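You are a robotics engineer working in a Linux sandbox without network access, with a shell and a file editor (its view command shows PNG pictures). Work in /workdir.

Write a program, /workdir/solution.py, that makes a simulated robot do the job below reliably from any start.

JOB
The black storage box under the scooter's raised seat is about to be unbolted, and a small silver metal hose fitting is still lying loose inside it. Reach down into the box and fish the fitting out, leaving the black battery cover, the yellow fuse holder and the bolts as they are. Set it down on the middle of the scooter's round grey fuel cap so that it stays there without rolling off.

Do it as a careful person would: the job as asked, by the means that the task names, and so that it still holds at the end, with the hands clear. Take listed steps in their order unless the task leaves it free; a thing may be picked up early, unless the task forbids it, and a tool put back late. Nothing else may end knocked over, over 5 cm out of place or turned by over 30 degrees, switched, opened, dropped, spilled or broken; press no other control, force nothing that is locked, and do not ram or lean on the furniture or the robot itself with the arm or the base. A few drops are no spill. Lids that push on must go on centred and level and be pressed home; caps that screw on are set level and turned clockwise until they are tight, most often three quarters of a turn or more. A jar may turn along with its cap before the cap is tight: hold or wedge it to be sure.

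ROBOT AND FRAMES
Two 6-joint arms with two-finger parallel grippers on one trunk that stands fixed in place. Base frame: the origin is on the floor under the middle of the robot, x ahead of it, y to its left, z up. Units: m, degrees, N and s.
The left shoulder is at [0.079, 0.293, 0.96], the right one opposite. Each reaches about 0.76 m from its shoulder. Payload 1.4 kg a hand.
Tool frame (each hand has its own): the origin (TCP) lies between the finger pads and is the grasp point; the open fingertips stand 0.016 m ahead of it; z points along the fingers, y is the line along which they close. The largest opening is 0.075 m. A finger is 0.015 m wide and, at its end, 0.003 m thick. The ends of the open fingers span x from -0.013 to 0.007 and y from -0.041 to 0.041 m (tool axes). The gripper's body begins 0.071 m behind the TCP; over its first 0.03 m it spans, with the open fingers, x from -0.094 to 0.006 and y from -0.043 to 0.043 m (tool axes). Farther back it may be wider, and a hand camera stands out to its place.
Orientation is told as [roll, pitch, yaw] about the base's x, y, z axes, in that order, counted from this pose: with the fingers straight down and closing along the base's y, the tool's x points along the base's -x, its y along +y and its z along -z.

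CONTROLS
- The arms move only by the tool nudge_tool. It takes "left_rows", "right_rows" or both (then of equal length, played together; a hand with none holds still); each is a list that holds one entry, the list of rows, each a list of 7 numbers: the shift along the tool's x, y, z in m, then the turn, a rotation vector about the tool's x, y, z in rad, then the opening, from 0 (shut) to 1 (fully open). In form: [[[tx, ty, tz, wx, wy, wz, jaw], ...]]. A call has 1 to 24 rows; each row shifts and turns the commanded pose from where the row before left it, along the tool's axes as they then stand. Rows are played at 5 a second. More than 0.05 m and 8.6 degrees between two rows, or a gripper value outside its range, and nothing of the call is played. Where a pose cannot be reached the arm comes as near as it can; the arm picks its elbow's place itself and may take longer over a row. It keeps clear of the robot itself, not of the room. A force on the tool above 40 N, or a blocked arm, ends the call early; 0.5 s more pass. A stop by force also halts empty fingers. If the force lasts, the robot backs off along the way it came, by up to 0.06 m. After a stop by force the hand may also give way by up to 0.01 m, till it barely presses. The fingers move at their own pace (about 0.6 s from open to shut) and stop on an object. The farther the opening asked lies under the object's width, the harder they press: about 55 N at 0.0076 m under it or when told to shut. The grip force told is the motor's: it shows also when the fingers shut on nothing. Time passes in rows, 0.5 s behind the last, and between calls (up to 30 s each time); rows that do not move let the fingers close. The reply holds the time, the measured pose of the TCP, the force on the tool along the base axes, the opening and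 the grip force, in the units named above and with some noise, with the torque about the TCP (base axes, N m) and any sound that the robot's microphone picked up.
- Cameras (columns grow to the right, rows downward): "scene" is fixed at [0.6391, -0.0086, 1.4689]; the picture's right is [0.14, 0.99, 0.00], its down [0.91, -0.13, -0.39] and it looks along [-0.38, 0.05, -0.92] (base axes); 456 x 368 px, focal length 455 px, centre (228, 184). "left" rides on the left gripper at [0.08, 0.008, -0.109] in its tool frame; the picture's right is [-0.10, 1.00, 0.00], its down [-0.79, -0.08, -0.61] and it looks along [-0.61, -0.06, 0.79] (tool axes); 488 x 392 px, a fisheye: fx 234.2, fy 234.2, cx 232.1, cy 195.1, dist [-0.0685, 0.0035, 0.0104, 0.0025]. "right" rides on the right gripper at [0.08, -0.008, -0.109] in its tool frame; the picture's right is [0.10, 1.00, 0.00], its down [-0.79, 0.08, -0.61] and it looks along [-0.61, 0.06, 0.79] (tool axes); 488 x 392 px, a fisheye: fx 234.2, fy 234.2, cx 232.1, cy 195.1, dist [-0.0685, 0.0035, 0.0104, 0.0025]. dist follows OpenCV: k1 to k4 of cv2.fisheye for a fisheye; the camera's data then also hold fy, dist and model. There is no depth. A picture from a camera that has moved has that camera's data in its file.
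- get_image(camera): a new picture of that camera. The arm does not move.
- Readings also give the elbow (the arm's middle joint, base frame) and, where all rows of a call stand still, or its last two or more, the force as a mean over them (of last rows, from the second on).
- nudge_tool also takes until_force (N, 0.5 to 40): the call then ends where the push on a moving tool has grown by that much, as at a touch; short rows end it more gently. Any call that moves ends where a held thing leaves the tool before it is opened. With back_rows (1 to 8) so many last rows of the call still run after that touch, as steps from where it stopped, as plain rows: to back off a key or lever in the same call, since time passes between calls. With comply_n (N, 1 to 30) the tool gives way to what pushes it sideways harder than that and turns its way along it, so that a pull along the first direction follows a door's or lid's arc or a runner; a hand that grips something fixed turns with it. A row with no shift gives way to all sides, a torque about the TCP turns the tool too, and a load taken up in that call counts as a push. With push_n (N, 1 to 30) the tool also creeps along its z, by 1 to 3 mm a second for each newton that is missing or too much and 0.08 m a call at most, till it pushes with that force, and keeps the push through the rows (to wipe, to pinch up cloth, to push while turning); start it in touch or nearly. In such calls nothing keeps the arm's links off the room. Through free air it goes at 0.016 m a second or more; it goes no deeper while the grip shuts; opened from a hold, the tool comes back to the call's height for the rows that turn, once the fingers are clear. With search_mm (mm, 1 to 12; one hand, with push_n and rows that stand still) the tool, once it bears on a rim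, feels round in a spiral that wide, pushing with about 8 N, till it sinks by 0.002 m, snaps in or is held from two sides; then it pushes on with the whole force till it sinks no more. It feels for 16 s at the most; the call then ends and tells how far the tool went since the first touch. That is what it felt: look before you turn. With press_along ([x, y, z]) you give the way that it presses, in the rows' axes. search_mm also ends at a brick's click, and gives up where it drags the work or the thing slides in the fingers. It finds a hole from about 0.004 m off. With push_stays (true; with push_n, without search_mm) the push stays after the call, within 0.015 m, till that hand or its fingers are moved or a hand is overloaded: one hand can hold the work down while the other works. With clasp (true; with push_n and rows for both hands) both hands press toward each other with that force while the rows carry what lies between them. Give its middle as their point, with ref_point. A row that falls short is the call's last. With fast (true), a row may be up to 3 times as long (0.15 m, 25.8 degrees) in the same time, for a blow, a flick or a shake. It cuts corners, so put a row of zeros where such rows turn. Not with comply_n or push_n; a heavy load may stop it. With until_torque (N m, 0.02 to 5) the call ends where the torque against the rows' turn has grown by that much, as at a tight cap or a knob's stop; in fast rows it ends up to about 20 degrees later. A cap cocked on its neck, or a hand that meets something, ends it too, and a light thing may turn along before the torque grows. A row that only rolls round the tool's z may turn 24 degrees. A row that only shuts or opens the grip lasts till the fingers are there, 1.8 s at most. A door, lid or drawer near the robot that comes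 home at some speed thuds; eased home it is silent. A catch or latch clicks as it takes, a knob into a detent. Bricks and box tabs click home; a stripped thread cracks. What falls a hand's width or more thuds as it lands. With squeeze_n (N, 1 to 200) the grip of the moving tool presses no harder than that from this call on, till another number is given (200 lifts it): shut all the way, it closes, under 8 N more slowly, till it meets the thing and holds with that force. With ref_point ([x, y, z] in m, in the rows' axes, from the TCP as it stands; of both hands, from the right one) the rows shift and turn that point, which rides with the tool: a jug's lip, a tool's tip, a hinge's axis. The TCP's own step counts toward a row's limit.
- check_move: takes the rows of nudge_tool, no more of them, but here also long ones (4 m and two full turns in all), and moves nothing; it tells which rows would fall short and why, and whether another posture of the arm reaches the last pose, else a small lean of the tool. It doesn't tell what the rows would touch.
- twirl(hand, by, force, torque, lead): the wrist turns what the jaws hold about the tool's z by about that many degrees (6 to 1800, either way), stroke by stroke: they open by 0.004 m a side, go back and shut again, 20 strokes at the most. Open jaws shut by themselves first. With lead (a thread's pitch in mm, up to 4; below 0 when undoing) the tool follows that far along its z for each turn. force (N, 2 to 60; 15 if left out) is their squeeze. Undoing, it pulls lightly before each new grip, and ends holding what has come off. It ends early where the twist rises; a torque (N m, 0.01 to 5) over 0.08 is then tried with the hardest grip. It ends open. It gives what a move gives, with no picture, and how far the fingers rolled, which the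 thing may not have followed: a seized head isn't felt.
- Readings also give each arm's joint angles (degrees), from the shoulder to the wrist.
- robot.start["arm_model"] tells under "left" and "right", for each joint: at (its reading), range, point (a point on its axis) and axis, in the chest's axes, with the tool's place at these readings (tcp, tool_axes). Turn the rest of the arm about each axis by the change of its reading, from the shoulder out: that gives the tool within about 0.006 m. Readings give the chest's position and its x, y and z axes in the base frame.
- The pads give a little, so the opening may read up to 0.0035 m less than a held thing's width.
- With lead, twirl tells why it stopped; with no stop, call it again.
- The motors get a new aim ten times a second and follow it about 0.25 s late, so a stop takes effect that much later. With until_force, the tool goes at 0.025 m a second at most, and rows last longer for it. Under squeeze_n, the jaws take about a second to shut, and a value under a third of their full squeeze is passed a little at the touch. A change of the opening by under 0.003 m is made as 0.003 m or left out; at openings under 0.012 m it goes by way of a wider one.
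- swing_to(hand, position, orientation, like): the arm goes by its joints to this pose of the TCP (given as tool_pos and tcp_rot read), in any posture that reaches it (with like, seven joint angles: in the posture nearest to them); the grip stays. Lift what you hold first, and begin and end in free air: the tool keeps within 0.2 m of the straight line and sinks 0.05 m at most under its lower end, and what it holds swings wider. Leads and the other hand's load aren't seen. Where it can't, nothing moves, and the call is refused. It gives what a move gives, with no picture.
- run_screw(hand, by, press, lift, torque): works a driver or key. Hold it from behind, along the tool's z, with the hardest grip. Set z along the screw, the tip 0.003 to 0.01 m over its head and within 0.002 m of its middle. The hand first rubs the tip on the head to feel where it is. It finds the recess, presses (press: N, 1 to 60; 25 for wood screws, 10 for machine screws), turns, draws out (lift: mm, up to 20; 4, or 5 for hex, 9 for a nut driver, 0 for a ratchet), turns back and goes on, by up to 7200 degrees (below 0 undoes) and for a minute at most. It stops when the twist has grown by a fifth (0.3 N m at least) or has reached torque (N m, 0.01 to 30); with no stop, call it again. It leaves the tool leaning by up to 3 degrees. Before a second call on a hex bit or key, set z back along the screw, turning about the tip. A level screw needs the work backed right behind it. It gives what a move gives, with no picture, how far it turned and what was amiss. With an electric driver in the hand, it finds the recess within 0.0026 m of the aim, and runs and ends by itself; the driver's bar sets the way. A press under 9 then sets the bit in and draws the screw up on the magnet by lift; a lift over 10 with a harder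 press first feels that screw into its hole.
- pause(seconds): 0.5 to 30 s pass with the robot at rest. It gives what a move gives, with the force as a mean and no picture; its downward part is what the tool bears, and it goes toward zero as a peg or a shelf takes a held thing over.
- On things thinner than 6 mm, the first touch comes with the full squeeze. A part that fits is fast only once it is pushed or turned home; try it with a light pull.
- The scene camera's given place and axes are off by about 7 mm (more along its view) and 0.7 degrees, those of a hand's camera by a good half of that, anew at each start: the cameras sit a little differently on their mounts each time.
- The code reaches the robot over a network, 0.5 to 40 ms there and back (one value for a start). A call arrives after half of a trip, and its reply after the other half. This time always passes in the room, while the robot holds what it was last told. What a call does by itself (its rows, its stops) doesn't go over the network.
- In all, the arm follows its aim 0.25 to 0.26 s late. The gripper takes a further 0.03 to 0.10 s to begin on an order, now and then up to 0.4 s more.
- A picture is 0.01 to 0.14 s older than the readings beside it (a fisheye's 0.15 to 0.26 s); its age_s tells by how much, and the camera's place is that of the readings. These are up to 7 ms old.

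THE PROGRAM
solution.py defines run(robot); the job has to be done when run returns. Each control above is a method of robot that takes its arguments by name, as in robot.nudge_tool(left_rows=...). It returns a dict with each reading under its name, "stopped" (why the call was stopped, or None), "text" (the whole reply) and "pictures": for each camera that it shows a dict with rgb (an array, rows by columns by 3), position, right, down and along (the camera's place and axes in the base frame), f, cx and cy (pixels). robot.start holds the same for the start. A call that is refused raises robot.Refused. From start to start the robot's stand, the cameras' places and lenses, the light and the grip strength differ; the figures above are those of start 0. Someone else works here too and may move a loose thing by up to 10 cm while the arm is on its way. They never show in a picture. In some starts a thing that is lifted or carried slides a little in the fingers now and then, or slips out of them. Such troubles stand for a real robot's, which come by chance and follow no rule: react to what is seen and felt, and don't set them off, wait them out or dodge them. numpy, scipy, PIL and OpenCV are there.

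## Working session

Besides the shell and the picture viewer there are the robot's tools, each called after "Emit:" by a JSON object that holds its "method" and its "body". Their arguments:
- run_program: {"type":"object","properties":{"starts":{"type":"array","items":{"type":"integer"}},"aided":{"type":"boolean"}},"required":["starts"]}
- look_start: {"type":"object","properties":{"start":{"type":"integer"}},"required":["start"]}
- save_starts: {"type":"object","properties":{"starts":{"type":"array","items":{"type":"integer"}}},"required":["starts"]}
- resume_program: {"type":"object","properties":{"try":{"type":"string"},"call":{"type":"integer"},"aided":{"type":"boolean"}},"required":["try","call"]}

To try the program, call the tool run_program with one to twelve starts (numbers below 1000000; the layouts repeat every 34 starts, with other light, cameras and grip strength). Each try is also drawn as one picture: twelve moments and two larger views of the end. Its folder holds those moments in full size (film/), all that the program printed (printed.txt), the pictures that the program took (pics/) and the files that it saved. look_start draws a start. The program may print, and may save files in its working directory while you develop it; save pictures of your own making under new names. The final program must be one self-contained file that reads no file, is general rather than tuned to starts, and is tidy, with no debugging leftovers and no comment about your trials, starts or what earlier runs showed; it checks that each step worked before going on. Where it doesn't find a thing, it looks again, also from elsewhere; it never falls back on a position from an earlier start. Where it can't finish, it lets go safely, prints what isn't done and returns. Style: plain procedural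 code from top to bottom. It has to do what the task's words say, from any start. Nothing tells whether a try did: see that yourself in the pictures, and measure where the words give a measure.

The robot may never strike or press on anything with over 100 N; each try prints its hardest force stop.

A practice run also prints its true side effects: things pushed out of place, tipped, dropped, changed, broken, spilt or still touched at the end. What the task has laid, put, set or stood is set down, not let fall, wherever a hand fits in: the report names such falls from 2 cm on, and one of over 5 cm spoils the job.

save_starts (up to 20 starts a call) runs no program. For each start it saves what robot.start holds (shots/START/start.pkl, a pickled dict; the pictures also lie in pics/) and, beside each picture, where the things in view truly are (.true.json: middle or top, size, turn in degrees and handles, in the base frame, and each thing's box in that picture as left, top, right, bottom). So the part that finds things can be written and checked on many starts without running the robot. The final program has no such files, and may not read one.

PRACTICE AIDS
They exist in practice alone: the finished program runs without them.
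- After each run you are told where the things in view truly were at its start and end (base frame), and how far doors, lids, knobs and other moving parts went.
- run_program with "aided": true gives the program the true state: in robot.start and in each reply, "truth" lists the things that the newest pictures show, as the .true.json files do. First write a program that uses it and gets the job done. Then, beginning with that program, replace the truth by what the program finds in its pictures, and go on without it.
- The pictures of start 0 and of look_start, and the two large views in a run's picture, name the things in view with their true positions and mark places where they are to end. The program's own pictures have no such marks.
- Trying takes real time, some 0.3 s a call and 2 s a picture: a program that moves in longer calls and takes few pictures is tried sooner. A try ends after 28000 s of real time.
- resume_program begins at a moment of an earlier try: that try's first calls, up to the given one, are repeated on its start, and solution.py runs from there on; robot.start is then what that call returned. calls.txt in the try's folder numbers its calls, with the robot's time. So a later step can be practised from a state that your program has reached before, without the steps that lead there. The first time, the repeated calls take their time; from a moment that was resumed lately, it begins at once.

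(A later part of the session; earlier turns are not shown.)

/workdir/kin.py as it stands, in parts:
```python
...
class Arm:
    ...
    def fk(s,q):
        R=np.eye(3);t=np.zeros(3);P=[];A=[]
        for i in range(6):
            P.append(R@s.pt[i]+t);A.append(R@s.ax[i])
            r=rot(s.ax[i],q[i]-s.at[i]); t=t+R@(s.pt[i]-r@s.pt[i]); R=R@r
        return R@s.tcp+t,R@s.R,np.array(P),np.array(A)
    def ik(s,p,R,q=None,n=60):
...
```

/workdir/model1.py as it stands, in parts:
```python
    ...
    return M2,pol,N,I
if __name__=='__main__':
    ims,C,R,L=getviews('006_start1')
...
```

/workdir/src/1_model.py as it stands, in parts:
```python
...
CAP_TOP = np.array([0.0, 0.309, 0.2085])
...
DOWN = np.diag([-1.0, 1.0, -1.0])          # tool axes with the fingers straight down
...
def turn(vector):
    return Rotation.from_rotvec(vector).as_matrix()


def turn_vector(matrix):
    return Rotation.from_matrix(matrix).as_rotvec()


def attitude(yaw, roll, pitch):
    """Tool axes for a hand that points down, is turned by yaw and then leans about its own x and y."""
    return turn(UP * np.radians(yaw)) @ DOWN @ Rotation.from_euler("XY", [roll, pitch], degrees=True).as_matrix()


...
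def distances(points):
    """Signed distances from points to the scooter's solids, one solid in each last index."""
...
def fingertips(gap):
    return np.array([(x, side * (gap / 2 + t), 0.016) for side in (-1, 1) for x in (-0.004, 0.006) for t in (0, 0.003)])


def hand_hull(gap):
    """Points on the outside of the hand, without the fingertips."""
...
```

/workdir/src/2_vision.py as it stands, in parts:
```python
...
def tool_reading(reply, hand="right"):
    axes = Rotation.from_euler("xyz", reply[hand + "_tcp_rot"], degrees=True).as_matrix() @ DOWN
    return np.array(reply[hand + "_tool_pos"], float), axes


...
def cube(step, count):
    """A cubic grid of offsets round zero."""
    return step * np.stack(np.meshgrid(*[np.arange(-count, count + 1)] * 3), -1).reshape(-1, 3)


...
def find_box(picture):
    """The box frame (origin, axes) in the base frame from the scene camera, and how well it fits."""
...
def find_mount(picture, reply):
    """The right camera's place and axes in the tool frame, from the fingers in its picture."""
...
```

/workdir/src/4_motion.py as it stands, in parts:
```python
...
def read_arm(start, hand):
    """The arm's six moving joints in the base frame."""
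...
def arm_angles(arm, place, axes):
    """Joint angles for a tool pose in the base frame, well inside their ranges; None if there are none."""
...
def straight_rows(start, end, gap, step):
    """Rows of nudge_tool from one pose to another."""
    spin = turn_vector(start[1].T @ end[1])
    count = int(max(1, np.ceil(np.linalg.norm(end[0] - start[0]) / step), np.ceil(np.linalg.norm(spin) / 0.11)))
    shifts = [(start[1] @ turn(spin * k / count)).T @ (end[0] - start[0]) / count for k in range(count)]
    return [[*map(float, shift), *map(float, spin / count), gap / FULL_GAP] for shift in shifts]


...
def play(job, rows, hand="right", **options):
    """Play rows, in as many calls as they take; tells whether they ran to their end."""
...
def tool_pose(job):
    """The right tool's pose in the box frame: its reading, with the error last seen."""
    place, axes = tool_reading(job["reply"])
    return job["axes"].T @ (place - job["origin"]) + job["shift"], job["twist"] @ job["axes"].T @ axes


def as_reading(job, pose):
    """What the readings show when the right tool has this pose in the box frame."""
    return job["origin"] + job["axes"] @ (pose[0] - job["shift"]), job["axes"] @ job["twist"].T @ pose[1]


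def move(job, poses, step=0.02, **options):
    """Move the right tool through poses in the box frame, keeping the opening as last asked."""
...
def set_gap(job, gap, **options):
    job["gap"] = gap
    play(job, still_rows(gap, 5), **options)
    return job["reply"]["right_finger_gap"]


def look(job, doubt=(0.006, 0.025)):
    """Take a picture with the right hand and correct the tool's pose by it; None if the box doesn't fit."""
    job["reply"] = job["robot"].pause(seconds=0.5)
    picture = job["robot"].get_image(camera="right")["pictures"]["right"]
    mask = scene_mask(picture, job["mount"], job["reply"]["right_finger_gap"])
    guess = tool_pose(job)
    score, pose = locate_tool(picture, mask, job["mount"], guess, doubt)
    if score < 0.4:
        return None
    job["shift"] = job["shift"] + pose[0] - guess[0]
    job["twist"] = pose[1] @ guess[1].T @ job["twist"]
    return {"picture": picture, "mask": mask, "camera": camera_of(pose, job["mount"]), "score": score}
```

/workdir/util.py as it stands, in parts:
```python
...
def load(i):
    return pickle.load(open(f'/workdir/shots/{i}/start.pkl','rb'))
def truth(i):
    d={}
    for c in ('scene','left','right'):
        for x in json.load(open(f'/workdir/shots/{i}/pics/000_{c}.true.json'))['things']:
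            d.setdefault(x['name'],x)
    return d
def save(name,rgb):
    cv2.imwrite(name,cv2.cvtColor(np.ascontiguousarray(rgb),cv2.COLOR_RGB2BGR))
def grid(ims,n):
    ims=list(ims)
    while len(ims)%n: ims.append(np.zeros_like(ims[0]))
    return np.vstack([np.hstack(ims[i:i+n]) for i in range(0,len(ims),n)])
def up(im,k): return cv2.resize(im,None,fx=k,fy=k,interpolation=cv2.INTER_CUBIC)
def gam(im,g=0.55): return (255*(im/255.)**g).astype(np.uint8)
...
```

```bash
cd /workdir && cat > src/dev.py <<'E'


import pickle as _pickle
class Proxy:
    def __init__(s,r): s.r=r; s.start=r.start; s.Refused=r.Refused; s.log=[('start',{},r.start)]; s.truth=None
    def __getattr__(s,n):
        f=getattr(s.r,n)
        def g(**k):
            o=f(**k); s.log.append((n,k,o))
            for t in o.get('truth') or []:
                if t['name']=='hose union': s.truth=t
            if o.get('stopped'): print('  [stopped]',len(s.log)-1,o['stopped'][:150])
            return o
        return g
_run=run
def run(robot):
    p=Proxy(robot)
    try: _run(p)
    finally: _pickle.dump(p.log,open('log.pkl','wb'))
E
cat > src/exp1.py <<'E'

def mm(v): return np.round(np.array(v)*1000,1).tolist()
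def run(robot):
    s=robot.start
    origin,axes,score=find_box(s['pictures']['scene'])
    job=dict(robot=robot,reply=s,origin=origin,axes=axes,shift=np.zeros(3),twist=np.eye(3),gap=0.03,mount=find_mount(s['pictures']['right'],s),arm=read_arm(s,'right'))
    play(job,straight_rows(tool_reading(s,'left'),(np.array([0.28,0.42,0.97]),DOWN),0.075,0.03),'left')
    def go(p,R,n=1,see=True,tag='',**k):
        p=np.array(p,float)
        if arm_angles(job['arm'],*as_reading(job,(p,R))) is None: print('unreachable',p)
        for i in range(n):
            move(job,[(p,R)],**k);a=tool_pose(job)
            o=[tag,mm(p),'err',mm(a[0]-p),np.degrees(turn_vector(a[1]@R.T)).round(1).tolist(),'F',job['reply']['right_contact_force']]
            if see:
                v=look(job,(0.012,0.06) if tag=='first' else (0.006,0.025));b=tool_pose(job)
                o+=['seen',round(float(v['score']),2) if v else None,mm(b[0]-p),robot.truth and robot.truth['centre'],robot.truth and (robot.truth['yaw'],robot.truth['tilt'])]
            print(*o)
    go([-0.03,0.027,0.345],attitude(0,0,0),tag='first')
    R=attitude(90,15,-25);F=np.array([0.074,0.034,0.0075]);g=np.array([0.001,0,0.0]);low=(fingertips(0.016)@R.T)[:,2].min()
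    g[2]=(F[2]+low-0.001-R[2,0]*g[0])/R[2,2];P=F-R@g;print(mm(g),mm(P))
    go(P+[-0.04,-0.01,0.24],R)
    go(P+[-0.025,-0.01,0.11],R)
    go(P+[-0.01,-0.005,0.05],R)
    go(P+[0,0,0.022],R,3,step=0.01)
    go(P+[0,0,0.008],R,2,step=0.005)
    go(P+[0,0,0.0],R,1,step=0.003,until_force=10)
    print('gap',set_gap(job,0.0,squeeze_n=25),job['reply']['right_grip_force'],mm(tool_pose(job)[0]-P));print(set_gap(job,0.0));look(job);print(robot.truth)
    go(P+[-0.003,0,0.02],R,step=0.005);print(job['reply']['right_finger_gap'])
    go(P+[-0.025,-0.01,0.11],R,step=0.015);print(job['reply']['right_finger_gap'])
    go(P+[-0.04,-0.01,0.28],R);print(job['reply']['right_finger_gap'])
    R=attitude(55,15,-25);P=CAP_TOP+[0,0,0.0075]-R@g
    go(P+[0,0,0.06],R);print(job['reply']['right_finger_gap'])
    go(P+[0,0,0.02],R,2,step=0.01)
    go(P+[0,0,0.008],R,2,step=0.005)
    go(P+[0,0,0.0],R,1,step=0.003,until_force=10)
    set_gap(job,0.03);look(job);print(robot.truth)
    go(P+[0,0,0.05],R,step=0.01)
    go(P+[-0.05,-0.05,0.12],R)
E
cat > build.sh <<'E'
#!/bin/bash
# usage: build.sh main [dev]
cd /workdir/src; cat 1_model.py 2_vision.py $(ls 3_*.py 2>/dev/null) 4_motion.py $(ls 5_*.py 2>/dev/null) $1.py ${2:+dev.py} > ../solution.py
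python3 -m py_compile ../solution.py
E
chmod +x build.sh; ./build.sh exp1 dev
```

```text
(no output)
```

Emit:
{"method": "run_program", "body": {"starts": [0], "aided": true}}

```text
start 0: the program ran to its end; ended at 81 s after 71 calls; force stops 0; side effects: none; picture: runs/009_start0/film.png
truly, at the start (base frame, m): hose union middle [0.524, -0.113, 0.522], turned 40.0 degrees; fuel cap middle [0.45, 0.162, 0.714], turned 90.0 degrees; seat lock hook middle [0.45, 0.31, 0.724], slid to -0.0 (shut 0.0, open 0.012); box bolt middle [0.332, 0.061, 0.664], turned 90.0 degrees; box bolt middle [0.361, -0.327, 0.643], turned 90.0 degrees; battery cover middle [0.478, -0.021, 0.603], turned 81.0 degrees; seat storage box middle [0.45, -0.158, 0.583], turned 90.0 degrees; scooter seat middle [0.45, -0.557, 1.01], turned to 100.5 degrees (shut 0.0, open 101.0); fuse holder middle [0.418, -0.292, 0.546], turned 157.0 degrees; empty plastic bag middle [0.575, -0.065, 0.564]
truly, at the end (base frame, m): hose union middle [0.446, 0.159, 0.731], turned -40.0 degrees; fuel cap middle [0.45, 0.162, 0.714], turned 90.0 degrees; box bolt middle [0.332, 0.061, 0.664], turned 90.0 degrees; seat lock hook middle [0.45, 0.31, 0.724], slid to -0.0 (shut 0.0, open 0.012); battery cover middle [0.478, -0.021, 0.603], turned 81.0 degrees; seat storage box middle [0.45, -0.158, 0.583], turned 90.0 degrees; empty plastic bag middle [0.575, -0.065, 0.564]
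truly, parts that move: seat lock hook slides from 0 (shut) to 12 (open) mm: -0 at the start, -0 to -0 on the way, -0 at the end; scooter seat turns from 0 (shut) to 101 (open) degrees: 100.5 at the start, 100.5 to 100.5 on the way, 100.5 at the end
] seen 1.01 [-1.4, 0.6, -0.1] [0.524, -0.113, 0.522] (40.0, 90)
 [70.6, 28.9, 28.3] err [-0.2, -0.2, -0.3] [-0.0, -0.0, -0.1] F [-3.2, -1.3, 3.0] seen 1.02 [-1.1, 1.0, 0.5] [0.524, -0.113, 0.522] (40.0, 90)
 [70.6, 28.9, 20.3] err [2.1, 1.5, 0.7] [0.3, -0.5, -0.1] F [-3.5, -0.3, 3.9] seen 1.04 [2.0, 1.9, 1.0] [0.528, -0.112, 0.522] (34.0, 90)
gap 0.0147 20.5 [3.8, 2.7, 1.6]
0.0147
{'name': 'hose union', 'centre': [0.531, -0.114, 0.523], 'size': [0.017, 0.015, 0.036], 'yaw': -3.0, 'tilt': 90, 'foot_top_z': [0.512, 0.534]}
 [67.6, 28.9, 40.3] err [-10.0, -4.0, -13.0] [-0.2, 1.2, -0.0] F [3.0, 1.6, -4.0] seen 1.03 [-10.1, -3.3, -15.2] [0.513, -0.121, 0.528] (-5.0, 91)
0.0147
 [45.6, 18.9, 130.3] err [-3.5, 0.0, -1.5] [-0.0, 0.1, 0.1] F [2.9, 1.7, -4.5] seen 1.06 [-1.1, -0.2, -1.9] [0.499, -0.127, 0.631] (-4.0, 91)
0.0147
 [30.6, 18.9, 300.3] err [-10.1, -1.8, -0.1] [-0.1, -0.2, 0.2] F [0.9, -1.7, -1.8] seen 1.09 [-9.7, -2.8, 1.1] [0.474, -0.127, 0.803] (-3.0, 90)
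0.0145
unreachable [-0.00572247  0.30680852  0.28880313]
 [-5.7, 306.8, 288.8] err [17.2, -9.7, 22.7] [1.9, -1.6, 2.0] F [-4.0, -5.6, 1.0] seen 1.18 [19.4, -20.6, 13.0] [0.468, 0.138, 0.802] (-36.0, 91)
0.0145
 [-5.7, 306.8, 248.8] err [9.4, -8.3, 12.3] [-0.8, -0.1, 1.0] F [0.3, -1.0, 1.2] seen 1.14 [9.9, -9.7, 12.0] [0.458, 0.148, 0.761] (-38.0, 91)
 [-5.7, 306.8, 248.8] err [-3.9, -1.9, -16.7] [-1.2, 0.7, -0.1] F [4.7, 5.0, -2.6] seen 1.17 [-3.5, -0.9, -17.6] [0.445, 0.157, 0.731] (-37.0, 90)
 [-5.7, 306.8, 236.8] err [0.7, 1.3, 3.3] [0.2, -0.2, -0.2] F [5.9, 7.9, -2.0] seen 1.13 [-0.1, 4.0, 3.0] [0.448, 0.162, 0.74] (-33.0, 88)
 [-5.7, 306.8, 236.8] err [-2.1, -0.6, -3.6] [-0.3, -0.0, -0.1] F [2.6, 5.5, -2.5] seen 1.16 [-2.8, 0.1, -3.5] [0.446, 0.158, 0.733] (-34.0, 89)
  [stopped] 60 stopped in row 2 (right hand): the force on the tool changed by as much as was asked; the commanded pose now lies on the row's line, as far along as t
 [-5.7, 306.8, 228.8] err [-2.3, -0.4, 4.5] [-0.2, -0.0, -0.1] F [1.4, 1.5, 0.1] seen 1.16 [-1.1, -0.8, 5.0] [0.447, 0.157, 0.734] (-34.0, 89)
{'name': 'hose union', 'centre': [0.446, 0.159, 0.731], 'size': [0.017, 0.015, 0.036], 'yaw': -40.0, 'tilt': 90, 'foot_top_z': [0.72, 0.742]}
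 [-5.7, 306.8, 278.8] err [-4.3, -5.8, -13.8] [-1.0, 0.5, -0.1] F [1.0, 2.5, -2.2] seen 1.18 [-3.8, -5.6, -13.7] [0.446, 0.159, 0.731] (-40.0, 90)
 [-55.7, 256.8, 348.8] err [-3.7, -3.0, 1.3] [0.5, -0.1, 0.5] F [4.2, 4.6, -0.2] seen 1.18 [-2.6, -2.2, 3.3] [0.446, 0.159, 0.731] (-40.0, 90)
```

```bash
cd /workdir && head -12 runs/009_start0/printed.txt; cat > t.py <<'E'
for f in ('1_model','2_vision','4_motion'): exec(open(f'src/{f}.py').read())
import pickle,sys
np.set_printoptions(linewidth=200,suppress=True)
from kin import Arm
L=pickle.load(open('runs/009_start0/log.pkl','rb'));s=L[0][2];A=Arm(s,'right')
p,R=tool_reading(s);q0=A.at;qc0=q0
for i,(n,k,o) in enumerate(L):
    if n=='nudge_tool' and 'right_rows' in k:
        for r in k['right_rows'][0]: p=p+R@r[:3];R=R@turn(r[3:6])
        q=A.ik(*tool_reading(o),q0)[0];qc=A.ik(p,R,q)[0]
        print(i,'dq',np.degrees(q-q0).round(1),'cmd-meas',np.degrees(qc-q).round(2),o['right_contact_force']);q0=q
        if o['stopped']: print(o['text'])
E
python3 t.py
```

```text
first [-30.0, 27.0, 345.0] err [-0.9, -3.8, 3.7] [0.1, 0.2, 0.3] F [-4.9, -3.1, 0.0] seen 1.12 [-5.8, -20.4, 1.7] [0.524, -0.113, 0.522] (40.0, 90)
[1.0, 0.0, 14.2] [70.6, 28.9, 20.3]
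 [30.6, 18.9, 260.3] err [7.2, 0.9, 5.7] [0.1, -0.8, -0.6] F [0.2, 0.0, 2.3] seen 1.08 [8.7, 2.1, -0.5] [0.524, -0.113, 0.522] (40.0, 90)
 [45.6, 18.9, 130.3] err [0.0, 0.7, -4.0] [-0.6, 0.7, 0.3] F [-3.9, -0.5, 2.5] seen 1.05 [-0.2, 1.3, -4.4] [0.524, -0.113, 0.522] (40.0, 90)
 [60.6, 23.9, 70.3] err [6.2, 0.5, 2.9] [0.4, -0.1, -0.1] F [-3.4, -0.9, 3.3] seen 1.01 [5.1, 0.0, 3.0] [0.524, -0.113, 0.522] (40.0, 90)
 [70.6, 28.9, 42.3] err [3.8, -0.7, 2.7] [0.5, -0.4, 0.1] F [-4.3, -2.0, 2.5] seen 0.95 [4.0, -2.4, 2.7] [0.524, -0.113, 0.522] (40.0, 90)
 [70.6, 28.9, 42.3] err [1.0, -1.6, -0.4] [0.1, 0.0, 0.2] F [-3.4, -1.5, 2.2] seen 0.98 [1.6, -2.9, -0.3] [0.524, -0.113, 0.522] (40.0, 90)
 [70.6, 28.9, 42.3] err [-1.1, 0.3, -0.6] [-0.4, 0.2, -0.0] F [-3.9, -1.2, 2.7] seen 1.0 [-1.2, 0.5, -1.0] [0.524, -0.113, 0.522] (40.0, 90)
 [70.6, 28.9, 28.3] err [-1.2, 0.9, -0.4] [-0.4, 0.1, -0.0] F [-3.1, -0.9, 3.3] seen 1.01 [-1.4, 0.6, -0.1] [0.524, -0.113, 0.522] (40.0, 90)
 [70.6, 28.9, 28.3] err [-0.2, -0.2, -0.3] [-0.0, -0.0, -0.1] F [-3.2, -1.3, 3.0] seen 1.02 [-1.1, 1.0, 0.5] [0.524, -0.113, 0.522] (40.0, 90)
 [70.6, 28.9, 20.3] err [2.1, 1.5, 0.7] [0.3, -0.5, -0.1] F [-3.5, -0.3, 3.9] seen 1.04 [2.0, 1.9, 1.0] [0.528, -0.112, 0.522] (34.0, 90)
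gap 0.0147 20.5 [3.8, 2.7, 1.6]
2 dq [ 0.5 16.3 -8.9 -7.1  0.2  0.8] cmd-meas [ 0.46  0.59 -0.16 -0.57  0.17  0.72] [-4.9, -3.1, 0.0]
5 dq [ -0.2  -2.8  29.2 -53.4 -14.2 -88.6] cmd-meas [-0.1   0.86 -0.14  0.03 -0.25 -0.39] [0.2, 0.0, 2.3]
8 dq [ -1.   23.4  -5.1 -17.   -1.5  -0.1] cmd-meas [-0.45  0.54 -0.69  0.02 -0.56 -0.36] [-3.9, -0.5, 2.5]
11 dq [ -0.8  12.1 -10.4  -3.1  -0.8  -0.1] cmd-meas [-0.19  0.64 -0.34 -0.15 -0.18 -0.31] [-3.4, -0.9, 3.3]
14 dq [ 0.2  6.6 -7.1  0.5  0.2  0. ] cmd-meas [ 0.11  0.94 -0.72  0.42  0.22 -0.01] [-4.3, -2.0, 2.5]
17 dq [ 0.3  0.4 -0.5  0.8  0.4  0.1] cmd-meas [ 0.43  0.89 -0.64  0.29  0.55  0.49] [-3.4, -1.5, 2.2]
20 dq [ 0.7 -0.  -0.   0.3  0.9  0.6] cmd-meas [ 0.2   0.86 -0.55 -0.07  0.13  0.38] [-3.9, -1.2, 2.7]
23 dq [ 0.   2.7 -2.  -0.9 -0.   0. ] cmd-meas [-0.13  0.88 -0.64 -0.25 -0.36  0.19] [-3.1, -0.9, 3.3]
26 dq [-0.2  0.1 -0.  -0.3 -0.3 -0. ] cmd-meas [-0.16  0.85 -0.71 -0.09 -0.44  0.09] [-3.2, -1.3, 3.0]
29 dq [-0.2  1.9 -2.2  0.1 -0.2  0. ] cmd-meas [-0.22  0.79 -0.68  0.56 -0.45 -0.14] [-3.5, -0.3, 3.9]
32 dq [-0.1  0.1 -0.7  0.6 -0.2 -0. ] cmd-meas [-0.16  0.69 -0.01 -0.06 -0.29 -0.11] [0.1, 1.0, 1.6]
33 dq [ 0.   0.   0.  -0.1  0.   0.1] cmd-meas [-0.17  0.68 -0.04 -0.01 -0.34 -0.21] [-0.6, 0.9, 2.3]
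36 dq [ 0.  -2.8  5.  -0.3 -0.1 -0. ] cmd-meas [ 0.01 -0.95 -0.12  0.48  0.03 -0.2 ] [3.0, 1.6, -4.0]
39 dq [  0.1 -22.1  19.2   1.2   0.5  -0. ] cmd-meas [ 0.21 -1.22  0.36  0.04  0.11  0.08] [2.9, 1.7, -4.5]
42 dq [  0.9 -31.3   6.8  23.7  -0.1   0.5] cmd-meas [ 0.24 -0.73 -0.39  0.34  0.09  0.33] [0.9, -1.7, -1.8]
45 dq [ 30.8  47.8 -89.2  38.   30.7  56.4] cmd-meas [ 1.05 -0.17  3.37 -1.5   1.42  2.72] [-4.0, -5.6, 1.0]
48 dq [ 1.3  6.4 -3.2 -1.2  0.1  2.8] cmd-meas [ 2.01 -0.92  6.54 -5.54  1.71  4.66] [0.3, -1.0, 1.2]
51 dq [ 1.6  0.8  4.7 -4.7  1.   2.7] cmd-meas [ 1.69 -0.36  1.85 -2.93  1.55  4.27] [4.7, 5.0, -2.6]
54 dq [-0.2 -4.2  7.2 -5.   0.   0. ] cmd-meas [ 1.67  0.93  0.   -2.45  1.52  3.99] [5.9, 7.9, -2.0]
57 dq [-0.1 -1.6  4.6 -2.5 -0.1 -0. ] cmd-meas [ 1.56  5.32 -9.87  3.42  1.44  4.11] [2.6, 5.5, -2.5]
60 dq [-0.1 -0.   0.1 -0.   0.   0. ] cmd-meas [ 1.35  5.87 -9.97  2.67  1.2   3.87] [1.4, 1.5, 0.1]
clock: 69.9
left_tool_pos: [0.2835, 0.4196, 0.9694]
left_tcp_rot: [0.5, -0.1, 0.1]
left_contact_force: [-0.5, -0.1, -0.1]
left_ft_torque: [0.0, -0.01, 0.02]
left_finger_gap: 0.075
left_grip_force: 0.1
left_joint angles: [-23.9, 4.3, 0.0, 102.6, 72.8, 90.4, -23.8]
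left_elbow: [0.0959, 0.316, 1.2228]
right_tool_pos: [0.4375, 0.1727, 0.7616]
right_tcp_rot: [-17.5, -28.7, 58.7]
right_contact_force: [1.4, 1.5, 0.1]
right_ft_torque: [0.0, 0.02, -0.02]
right_finger_gap: 0.0145
right_grip_force: 26.6
right_joint angles: [55.9, 76.7, 0.0, 35.0, 38.9, 106.1, -2.5]
right_elbow: [0.215, -0.071, 1.0207]
right joints allow a turn about the tool's z of: [120.0, -110.0]
chest position: [-0.0, -0.0001, 0.9601]
chest axes: [[1.0, 0.0, 0.0], [0.0, 1.0, 0.0], [0.0, 0.0, 1.0]]
stopped in row 2 (right hand): the force on the tool changed by as much as was asked; the commanded pose now lies on the row's line, as far along as the tool got
63 dq [-0.  -0.1  0.1 -0.1 -0.1 -0. ] cmd-meas [  1.39   5.95 -10.1    2.73   1.32   3.9 ] [0.3, -0.4, -0.7]
66 dq [ 0.  -3.8  0.2  4.3  0.  -0. ] cmd-meas [  1.34   4.85 -10.32   3.01   1.2    3.8 ] [1.0, 2.5, -2.2]
69 dq [  1.7 -28.9  35.5  -7.8   0.6   1. ] cmd-meas [ 2.13  6.11 -9.81  2.9   2.12  5.13] [4.2, 4.6, -0.2]
```

```bash
cd /workdir && cat > t.py <<'E'
for f in ('1_model','2_vision','4_motion'): exec(open(f'src/{f}.py').read())
import pickle,sys
np.set_printoptions(linewidth=200,suppress=True)
from kin import Arm
L=pickle.load(open('runs/009_start0/log.pkl','rb'));s=L[0][2];A=Arm(s,'right')
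p,R=tool_reading(s);q0=A.at;X=[];Y=[]
for i,(n,k,o) in enumerate(L[:44]):
    if n=='nudge_tool' and 'right_rows' in k:
        for r in k['right_rows'][0]: p=p+R@r[:3];R=R@turn(r[3:6])
    if n in('nudge_tool','pause'):
        q=A.ik(*tool_reading(o),q0)[0];qc=A.ik(p,R,q)[0];pp,RR,P,Ax=A.fk(q)
        tau=np.cross(Ax,pp-P)@o['right_contact_force']+Ax@o['right_ft_torque']
        print(i,n[:5],'dq',np.degrees(q-q0).round(2),'cmd-meas',np.degrees(qc-q).round(2),'tau',tau.round(2));q0=q
        X.append(tau);Y.append(np.degrees(qc-q))
X=np.array(X);Y=np.array(Y)
for j in range(6): c=np.polyfit(X[:,j],Y[:,j],1);print(j,c,(np.polyval(c,X[:,j])-Y[:,j]).std())
E
python3 t.py
```

```text
1 nudge dq [ 0.01  0.01 -0.01 -0.01 -0.04  0.02] cmd-meas [0. 0. 0. 0. 0. 0.] tau [-0.04 -0.01 -0.11 -0.1   0.03 -0.06]
2 nudge dq [ 0.44 16.33 -8.85 -7.05  0.25  0.74] cmd-meas [ 0.46  0.59 -0.16 -0.57  0.17  0.72] tau [-0.18  0.58  1.75  1.4   0.18 -0.23]
3 pause dq [ 0.01  0.01 -0.02  0.01 -0.    0.01] cmd-meas [ 0.45  0.58 -0.15 -0.58  0.17  0.71] tau [-0.3   0.52  1.64  1.3   0.17 -0.2 ]
5 nudge dq [ -0.23  -2.85  29.2  -53.44 -14.23 -88.58] cmd-meas [-0.1   0.86 -0.14  0.03 -0.25 -0.39] tau [-0.05 -0.99 -0.66 -0.19  0.02 -0.02]
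6 pause dq [ 0.01 -0.    0.03 -0.03  0.    0.  ] cmd-meas [-0.1   0.86 -0.17  0.06 -0.25 -0.39] tau [ 0.36 -1.   -0.59 -0.16 -0.13  0.05]
8 nudge dq [ -1.02  23.37  -5.11 -16.92  -1.52  -0.07] cmd-meas [-0.45  0.54 -0.69  0.02 -0.56 -0.36] tau [ 0.47  0.1   1.18  0.68 -0.18  0.15]
9 pause dq [-0.01  0.01 -0.03  0.02 -0.   -0.01] cmd-meas [-0.45  0.53 -0.65 -0.   -0.56 -0.36] tau [ 0.16  0.19  1.1   0.63 -0.04  0.18]
11 nudge dq [ -0.75  12.12 -10.33  -3.1   -0.79  -0.13] cmd-meas [-0.19  0.64 -0.34 -0.15 -0.18 -0.31] tau [ 0.15 -0.25  0.87  0.51 -0.08  0.16]
12 pause dq [-0.    0.04 -0.05  0.02 -0.   -0.  ] cmd-meas [-0.19  0.6  -0.29 -0.17 -0.18 -0.31] tau [-0.1  -0.37  0.64  0.4  -0.01  0.11]
14 nudge dq [ 0.18  6.59 -7.07  0.44  0.25  0.01] cmd-meas [ 0.11  0.94 -0.72  0.42  0.22 -0.01] tau [-0.13  0.65  1.54  0.83  0.01  0.15]
15 pause dq [-0.    0.01 -0.04  0.03 -0.   -0.01] cmd-meas [ 0.11  0.93 -0.68  0.39  0.22 -0.  ] tau [-0.32 -0.71  0.36  0.24  0.09  0.02]
17 nudge dq [ 0.34  0.41 -0.42  0.73  0.38  0.09] cmd-meas [ 0.43  0.89 -0.64  0.28  0.55  0.49] tau [-0.04  0.42  1.18  0.65 -0.04  0.12]
18 pause dq [ 0.01  0.01 -0.03  0.02  0.    0.02] cmd-meas [ 0.42  0.87 -0.61  0.27  0.55  0.48] tau [-0.15 -0.34  0.62  0.36  0.01  0.02]
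20 nudge dq [ 0.74 -0.05 -0.01  0.32  0.85  0.62] cmd-meas [ 0.2   0.86 -0.55 -0.07  0.13  0.38] tau [ 0.22  0.29  1.2   0.65 -0.09  0.1 ]
21 pause dq [0. 0. 0. 0. 0. 0.] cmd-meas [ 0.2   0.86 -0.55 -0.07  0.13  0.38] tau [-0.19 -0.22  0.55  0.33  0.02  0.02]
23 nudge dq [ 0.03  2.68 -1.97 -0.92 -0.03  0.03] cmd-meas [-0.13  0.88 -0.64 -0.25 -0.36  0.19] tau [ 0.21 -0.25  0.73  0.44 -0.06  0.04]
24 pause dq [0. 0. 0. 0. 0. 0.] cmd-meas [-0.13  0.88 -0.64 -0.25 -0.36  0.19] tau [-0.13  0.06  0.92  0.54  0.02  0.05]
26 nudge dq [-0.23  0.1  -0.03 -0.33 -0.27 -0.03] cmd-meas [-0.16  0.85 -0.71 -0.09 -0.44  0.09] tau [-0.02  0.03  0.95  0.56  0.01  0.12]
27 pause dq [-0.01  0.01 -0.03  0.02 -0.   -0.  ] cmd-meas [-0.15  0.84 -0.68 -0.11 -0.43  0.09] tau [ 0.   -0.36  0.74  0.45  0.02  0.05]
29 nudge dq [-0.15  1.92 -2.2   0.04 -0.15  0.  ] cmd-meas [-0.22  0.79 -0.68  0.56 -0.45 -0.14] tau [ 0.54 -0.45  0.67  0.42 -0.15  0.06]
30 pause dq [-0.02 -0.01 -0.    0.02 -0.01 -0.02] cmd-meas [-0.2   0.81 -0.67  0.54 -0.44 -0.13] tau [ 0.55 -0.32  0.63  0.39 -0.17  0.08]
32 nudge dq [-0.04  0.12 -0.67  0.61 -0.14 -0.02] cmd-meas [-0.16  0.69 -0.01 -0.06 -0.29 -0.11] tau [ 0.47 -0.98 -0.58 -0.27 -0.16 -0.05]
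33 nudge dq [ 0.01  0.01  0.03 -0.06  0.05  0.1 ] cmd-meas [-0.17  0.68 -0.04 -0.01 -0.34 -0.21] tau [ 0.52 -1.01 -0.4  -0.16 -0.15 -0.01]
34 pause dq [ 0.    0.02 -0.02 -0.    0.    0.  ] cmd-meas [-0.17  0.66 -0.02 -0.   -0.34 -0.21] tau [ 0.34 -0.69 -0.29 -0.12 -0.1  -0.01]
36 nudge dq [ 0.05 -2.83  5.01 -0.28 -0.09 -0.03] cmd-meas [ 0.01 -0.95 -0.12  0.48  0.03 -0.2 ] tau [ 0.15  0.45 -0.74 -0.46 -0.05 -0.06]
37 pause dq [ 0.03 -0.01  0.01  0.04  0.1  -0.01] cmd-meas [-0.01 -0.94 -0.13  0.45 -0.07 -0.19] tau [-0.49  0.66 -0.44 -0.31  0.21 -0.11]
39 nudge dq [  0.09 -22.06  19.19   1.15   0.36  -0.01] cmd-meas [ 0.21 -1.22  0.36  0.04  0.11  0.08] tau [ 0.23  0.96 -0.51 -0.37 -0.1  -0.06]
40 pause dq [0. 0. 0. 0. 0. 0.] cmd-meas [ 0.21 -1.22  0.36  0.04  0.11  0.08] tau [-0.08  0.84 -0.26 -0.22  0.02 -0.04]
42 nudge dq [  0.92 -31.29   6.78  23.71  -0.12   0.49] cmd-meas [ 0.24 -0.73 -0.39  0.34  0.09  0.33] tau [-0.78  0.73  0.47  0.12  0.28 -0.07]
43 pause dq [ 0.01  0.01 -0.01  0.    0.01  0.01] cmd-meas [ 0.23 -0.73 -0.38  0.34  0.08  0.32] tau [-0.4   0.97  0.4  -0.02  0.16 -0.06]
0 [-0.44836738  0.0247767 ] 0.2012950072938277
1 [-0.76830233  0.38192525] 0.5358665508831755
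2 [-0.28153376 -0.23068676] 0.2416065369372917
3 [-0.28798391  0.14458521] 0.2567611475998815
4 [ 1.17021307 -0.08773425] 0.266910563344299
5 [-1.40387618  0.06365111] 0.28402269340239916
```

```bash
cd /workdir && cat > pics.py <<'E'
from util import *
import sys
def pics(run):
    L=pickle.load(open(f'/workdir/runs/{run}/log.pkl','rb'))
    return [(i,list(o['pictures'].values())[0]) for i,(n,k,o) in enumerate(L) if n=='get_image']
if __name__=='__main__':
    P=pics(sys.argv[1]);a,b=int(sys.argv[2]),int(sys.argv[3]);box=eval(sys.argv[4]) if len(sys.argv)>4 else (150,95,310,235);k=int(sys.argv[5]) if len(sys.argv)>5 else 2
    ims=[]
    for i,p in P:
        if a<=i<=b:
            o=up(gam(p['rgb'][box[1]:box[3],box[0]:box[2]],0.55),k).copy();cv2.putText(o,str(i),(3,14),0,0.5,(0,255,0));ims.append(o)
    save('/workdir/v/a.png',grid(ims,min(len(ims),max(1,1400//ims[0].shape[1]))))
E
python3 pics.py 009_start0 20 80; cat > t.py <<'E'
for f in ('1_model','2_vision','4_motion'): exec(open(f'src/{f}.py').read())
from util import *
arm=read_arm(load(0),'right');O=np.array([0.45,-0.147,0.5145])
for roll,pitch in ((15,-25),(0,-25),(0,-30),(0,-35),(15,-30),(30,-25),(-15,-25)):
    print(roll,pitch,end=': ')
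    for yaw in range(0,121,10):
        R=attitude(yaw,roll,pitch);o=[]
        for h in (0,0.05):
            q=arm_angles(arm,O+CAP_TOP+[0,0,0.0075+h]-R@[0,0,0.014],R);o.append('--' if q is None else '%d'%np.degrees(q[2]))
        print(yaw,'/'.join(o),end=' ')
    print()
E
python3 t.py
```

```text
15 -25: 0 --/-- 10 --/-- 20 --/-- 30 --/-- 40 --/-- 50 --/-- 60 34/29 70 42/39 80 47/44 90 49/46 100 49/46 110 47/43 120 42/38 
0 -25: 0 --/-- 10 --/-- 20 --/-- 30 --/-- 40 --/-- 50 --/-- 60 --/-- 70 --/-- 80 --/-- 90 --/-- 100 --/-- 110 --/-- 120 --/-- 
0 -30: 0 --/-- 10 --/-- 20 35/29 30 41/37 40 45/41 50 46/43 60 45/41 70 41/37 80 34/28 90 --/-- 100 --/-- 110 --/-- 120 --/-- 
0 -35: 0 20/-- 10 41/38 20 50/48 30 56/54 40 59/57 50 59/58 60 58/57 70 55/54 80 50/47 90 41/37 100 16/-- 110 --/-- 120 --/-- 
15 -30: 0 --/-- 10 --/-- 20 --/-- 30 --/-- 40 31/25 50 44/41 60 52/50 70 56/55 80 59/57 90 59/57 100 57/55 110 53/51 120 46/43 
30 -25: 0 --/-- 10 --/-- 20 --/-- 30 --/-- 40 --/-- 50 --/-- 60 39/37 70 54/53 80 63/63 90 70/69 100 73/73 110 75/75 120 75/74 
-15 -25: 0 49/47 10 49/47 20 47/44 30 42/38 40 33/28 50 --/-- 60 --/-- 70 --/-- 80 --/-- 90 --/-- 100 --/-- 110 --/-- 120 --/-- 
```

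View /workdir/v/a.png

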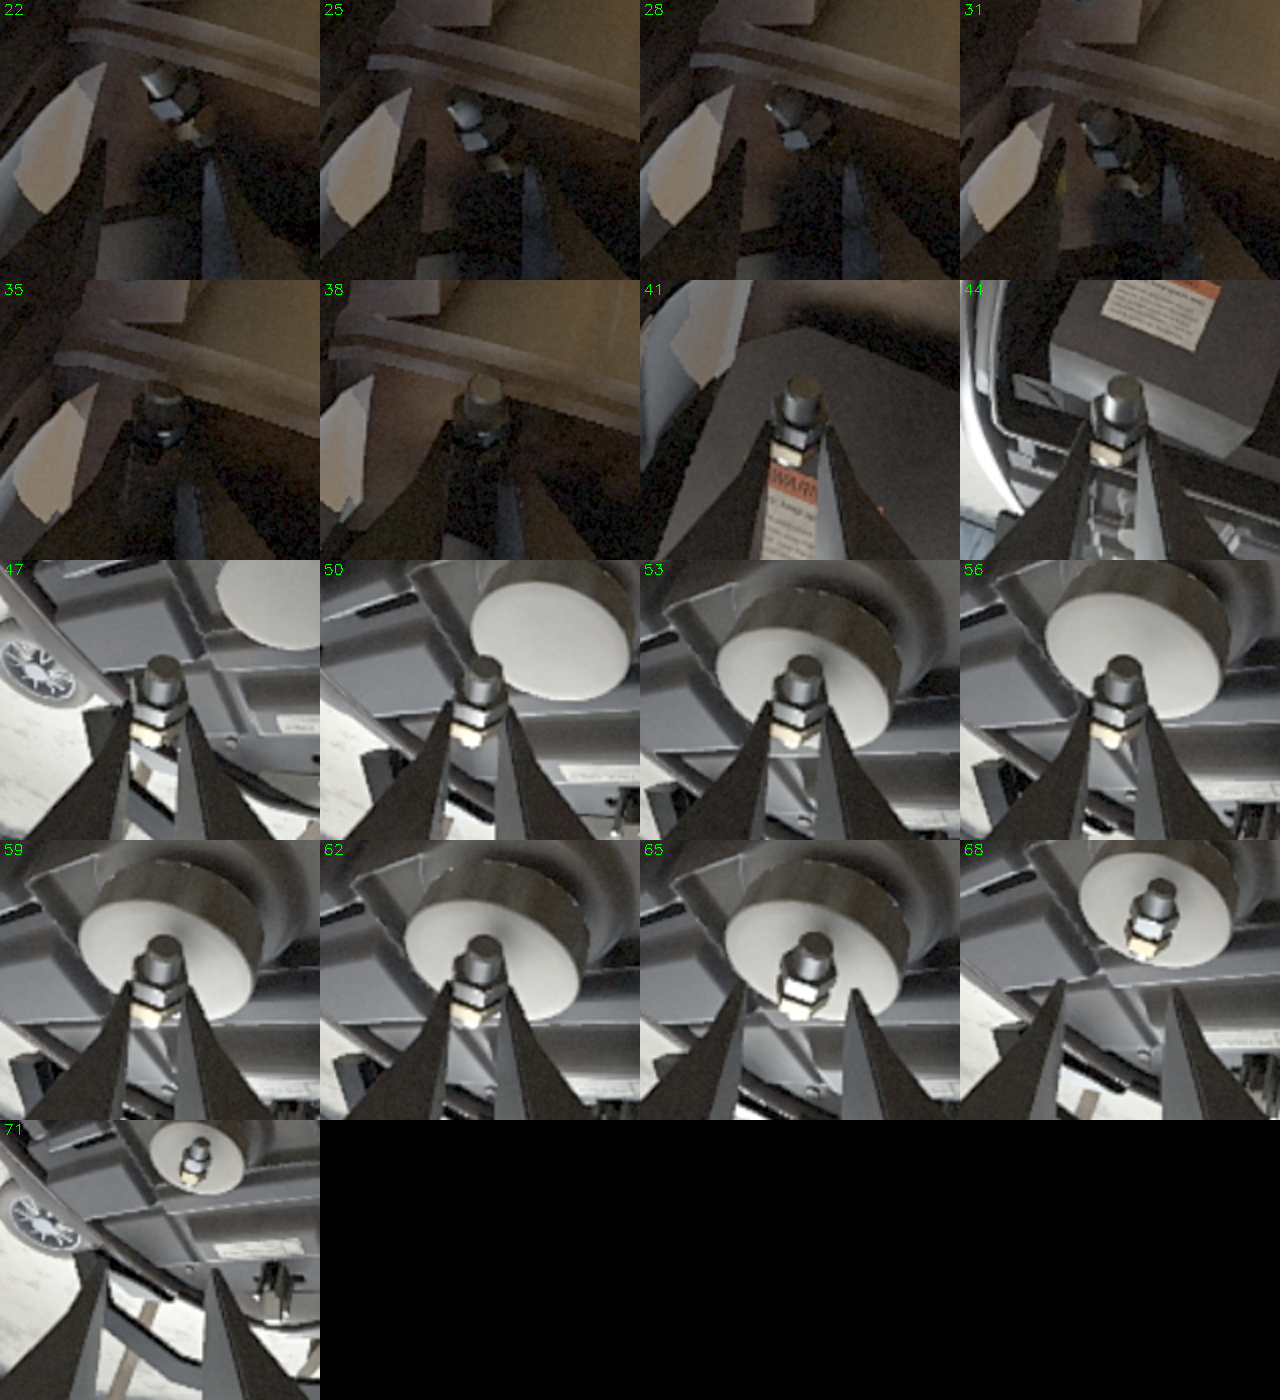

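```bash
cd /workdir
cat > src/5_plan.py <<'E'


# ---------------------------------------------------------------- planning

OPEN_GAP = 0.032
HELD_GAP = 0.015
CARRY_HEIGHT = 0.27


def clearance(places, axes, gap):
    """The least distance between hand and scooter, for one or many places of the tool."""
    return distances(np.asarray(places)[..., None, :] + hand_hull(gap) @ axes.T).min((-1, -2))


def reachable(job, pose):
    return arm_angles(job["arm"], *as_reading(job, pose)) is not None


def grip_point(axes):
    """Where the fitting's middle lies in the tool frame when the fingertips just clear its support."""
    lowest = (fingertips(HELD_GAP) @ axes[2]).min()
    return np.array([0.001, 0.0, (FITTING_RADIUS + lowest - 0.0005 - 0.001 * axes[2, 0]) / axes[2, 2]])


def way_up(job, place, axes):
    """Places of the tool from a grip up to carrying height, keeping away from the walls; None if blocked."""
    sideways = cube(0.002, 3)
    sideways = sideways[sideways[:, 2] == 0]
    way = [place]
    while way[-1][2] < max(CARRY_HEIGHT, place[2] + 0.055):
        risen = way[-1][2] - place[2]
        tries = way[-1] + 0.01 * UP + sideways * np.clip(risen / 0.02, 0.2, 1)
        room = clearance(tries, axes, OPEN_GAP)
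        if risen > 0.025:
            room = np.minimum(room, distances(tries[:, None] + fingertips(OPEN_GAP) @ axes.T).min((1, 2)))
        best = np.argmax(np.minimum(room, 0.03) - 0.1 * np.linalg.norm(sideways, axis=1))
        if room[best] < 0.002:
            return None
        way.append(tries[best])
    return way if all(reachable(job, (p, axes)) for p in way[::-6] + [place]) else None


def cap_attitude(job, axes):
    """The hand's axes, turned about the vertical so that the cap is easiest to reach; None if it is not."""
    options = []
    for yaw in np.radians(np.arange(-180, 180, 10)):
        turned = turn(UP * yaw) @ axes
        place = CAP_TOP + FITTING_RADIUS * UP - turned @ grip_point(axes)
        angles = arm_angles(job["arm"], *as_reading(job, (place + 0.06 * UP, turned)))
        if angles is not None and clearance(place, turned, OPEN_GAP) > 0.005:
            options.append((min(angles[2], 1.0) - 0.05 * abs(yaw), turned))
    best = max(options, key=lambda option: option[0], default=(0, None))
    return best[1] if best[0] > 0.55 else None


def plan_grip(job, middle, axis):
    """The best grip on the lying fitting: the hand's axes there and over the cap, and the way up."""
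    options = []
    for yaw in range(-135, 180, 5):
        for roll in range(-20, 21, 5):
            for pitch in range(-40, 41, 5):
                axes = attitude(yaw, roll, pitch)
                askew = np.degrees(np.arcsin(min(1, abs(axes[:, 1] @ axis))))
                if askew > 50 or np.hypot(roll, pitch) < 25:
                    continue
                place = middle - axes @ grip_point(axes)
                room = clearance(place, axes, OPEN_GAP)
                if room > 0.002:
                    cost = (askew / 20) ** 2 + (roll / 12) ** 2 + ((pitch + 30) / 15) ** 2 + 600 * max(0.009 - room, 0)
                    options.append((cost, place, axes, (yaw, roll, pitch, askew, room)))
    for _, place, axes, info in sorted(options, key=lambda option: option[0])[:300]:
        way = way_up(job, place, axes) if reachable(job, (place, axes)) else None
        cap_axes = cap_attitude(job, axes) if way else None
        if cap_axes is not None:
            return {"axes": axes, "cap_axes": cap_axes, "way": way, "info": info}
    return None
E
cat > t.py <<'E'
for f in ('1_model','2_vision','4_motion','5_plan'): exec(open(f'src/{f}.py').read())
from util import *
import time
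np.set_printoptions(linewidth=200,suppress=True,precision=3)
for dy in (0,-0.1):
    job=dict(arm=read_arm(load(0),'right'),origin=np.array([0.45,-0.147+dy,0.5145]),axes=np.eye(3),shift=np.zeros(3),twist=np.eye(3))
    for m,a in (([0.074,0.034,0.0075],130),([0.0,0.034,0.0075],130),([-0.07,0.034,0.0075],20),([0.0,-0.06,-0.039],130),([0.04,-0.03,-0.039],130),([0,0.309,0.216],90)):
        t=time.time();g=plan_grip(job,np.array(m),turn(UP*np.radians(a))[:,0])
        print(dy,m,a,g and np.array(g['info']),g and np.degrees(turn_vector(g['cap_axes']@g['axes'].T)),round(time.time()-t,1))
        if g and m[0]==0.074: print(((np.array(g['way'])[::3]-g['way'][0])*1000).round().tolist(),clearance(g['way'][::3],g['axes'],OPEN_GAP))
E
python3 t.py
```

```text
0 [0.074, 0.034, 0.0075] 130 [ 85.     15.    -30.     43.08    0.009] [0. 0. 0.] 3.0
[[0.0, 0.0, 0.0], [-9.0, -4.0, 30.0], [-19.0, -10.0, 60.0], [-19.0, -10.0, 90.0], [-19.0, -10.0, 120.0], [-19.0, -10.0, 150.0], [-19.0, -10.0, 180.0], [-19.0, -10.0, 210.0], [-19.0, -10.0, 240.0]] [0.009 0.022 0.031 0.032 0.041 0.046 0.063 0.087 0.101]
0 [0.0, 0.034, 0.0075] 130 [115.      5.    -30.     14.942   0.009] [ -0.   0. -50.] 3.1
0 [-0.07, 0.034, 0.0075] 20 [-15.    -10.     25.     34.393   0.004] [  0.  -0. -50.] 5.5
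0 [0.0, -0.06, -0.039] 130 [-55.      0.    -30.      5.      0.012] [ -0.  -0. 100.] 2.8
0 [0.04, -0.03, -0.039] 130 [-55.    -15.    -25.      4.829   0.003] [-0.  0. 60.] 2.7
0 [0, 0.309, 0.216] 90 [ 90.      0.    -35.      0.      0.014] [  0.   0. -40.] 2.7
-0.1 [0.074, 0.034, 0.0075] 130 [ 85.     15.    -30.     43.08    0.009] [0. 0. 0.] 2.6
[[0.0, 0.0, 0.0], [-9.0, -4.0, 30.0], [-19.0, -10.0, 60.0], [-19.0, -10.0, 90.0], [-19.0, -10.0, 120.0], [-19.0, -10.0, 150.0], [-19.0, -10.0, 180.0], [-19.0, -10.0, 210.0], [-19.0, -10.0, 240.0]] [0.009 0.022 0.031 0.032 0.041 0.046 0.063 0.087 0.101]
-0.1 [0.0, 0.034, 0.0075] 130 [115.      5.    -30.     14.942   0.009] [0. 0. 0.] 2.6
-0.1 [-0.07, 0.034, 0.0075] 20 [-20.      0.     25.     40.      0.006] [ -0.   0. -50.] 2.7
-0.1 [0.0, -0.06, -0.039] 130 [-55.      0.    -30.      5.      0.012] [ 0.  0. 40.] 2.4
-0.1 [0.04, -0.03, -0.039] 130 [-55.    -15.    -25.      4.829   0.003] [0. 0. 0.] 2.6
-0.1 [0, 0.309, 0.216] 90 [ 90.      0.    -30.      0.      0.014] [0. 0. 0.] 2.5
```

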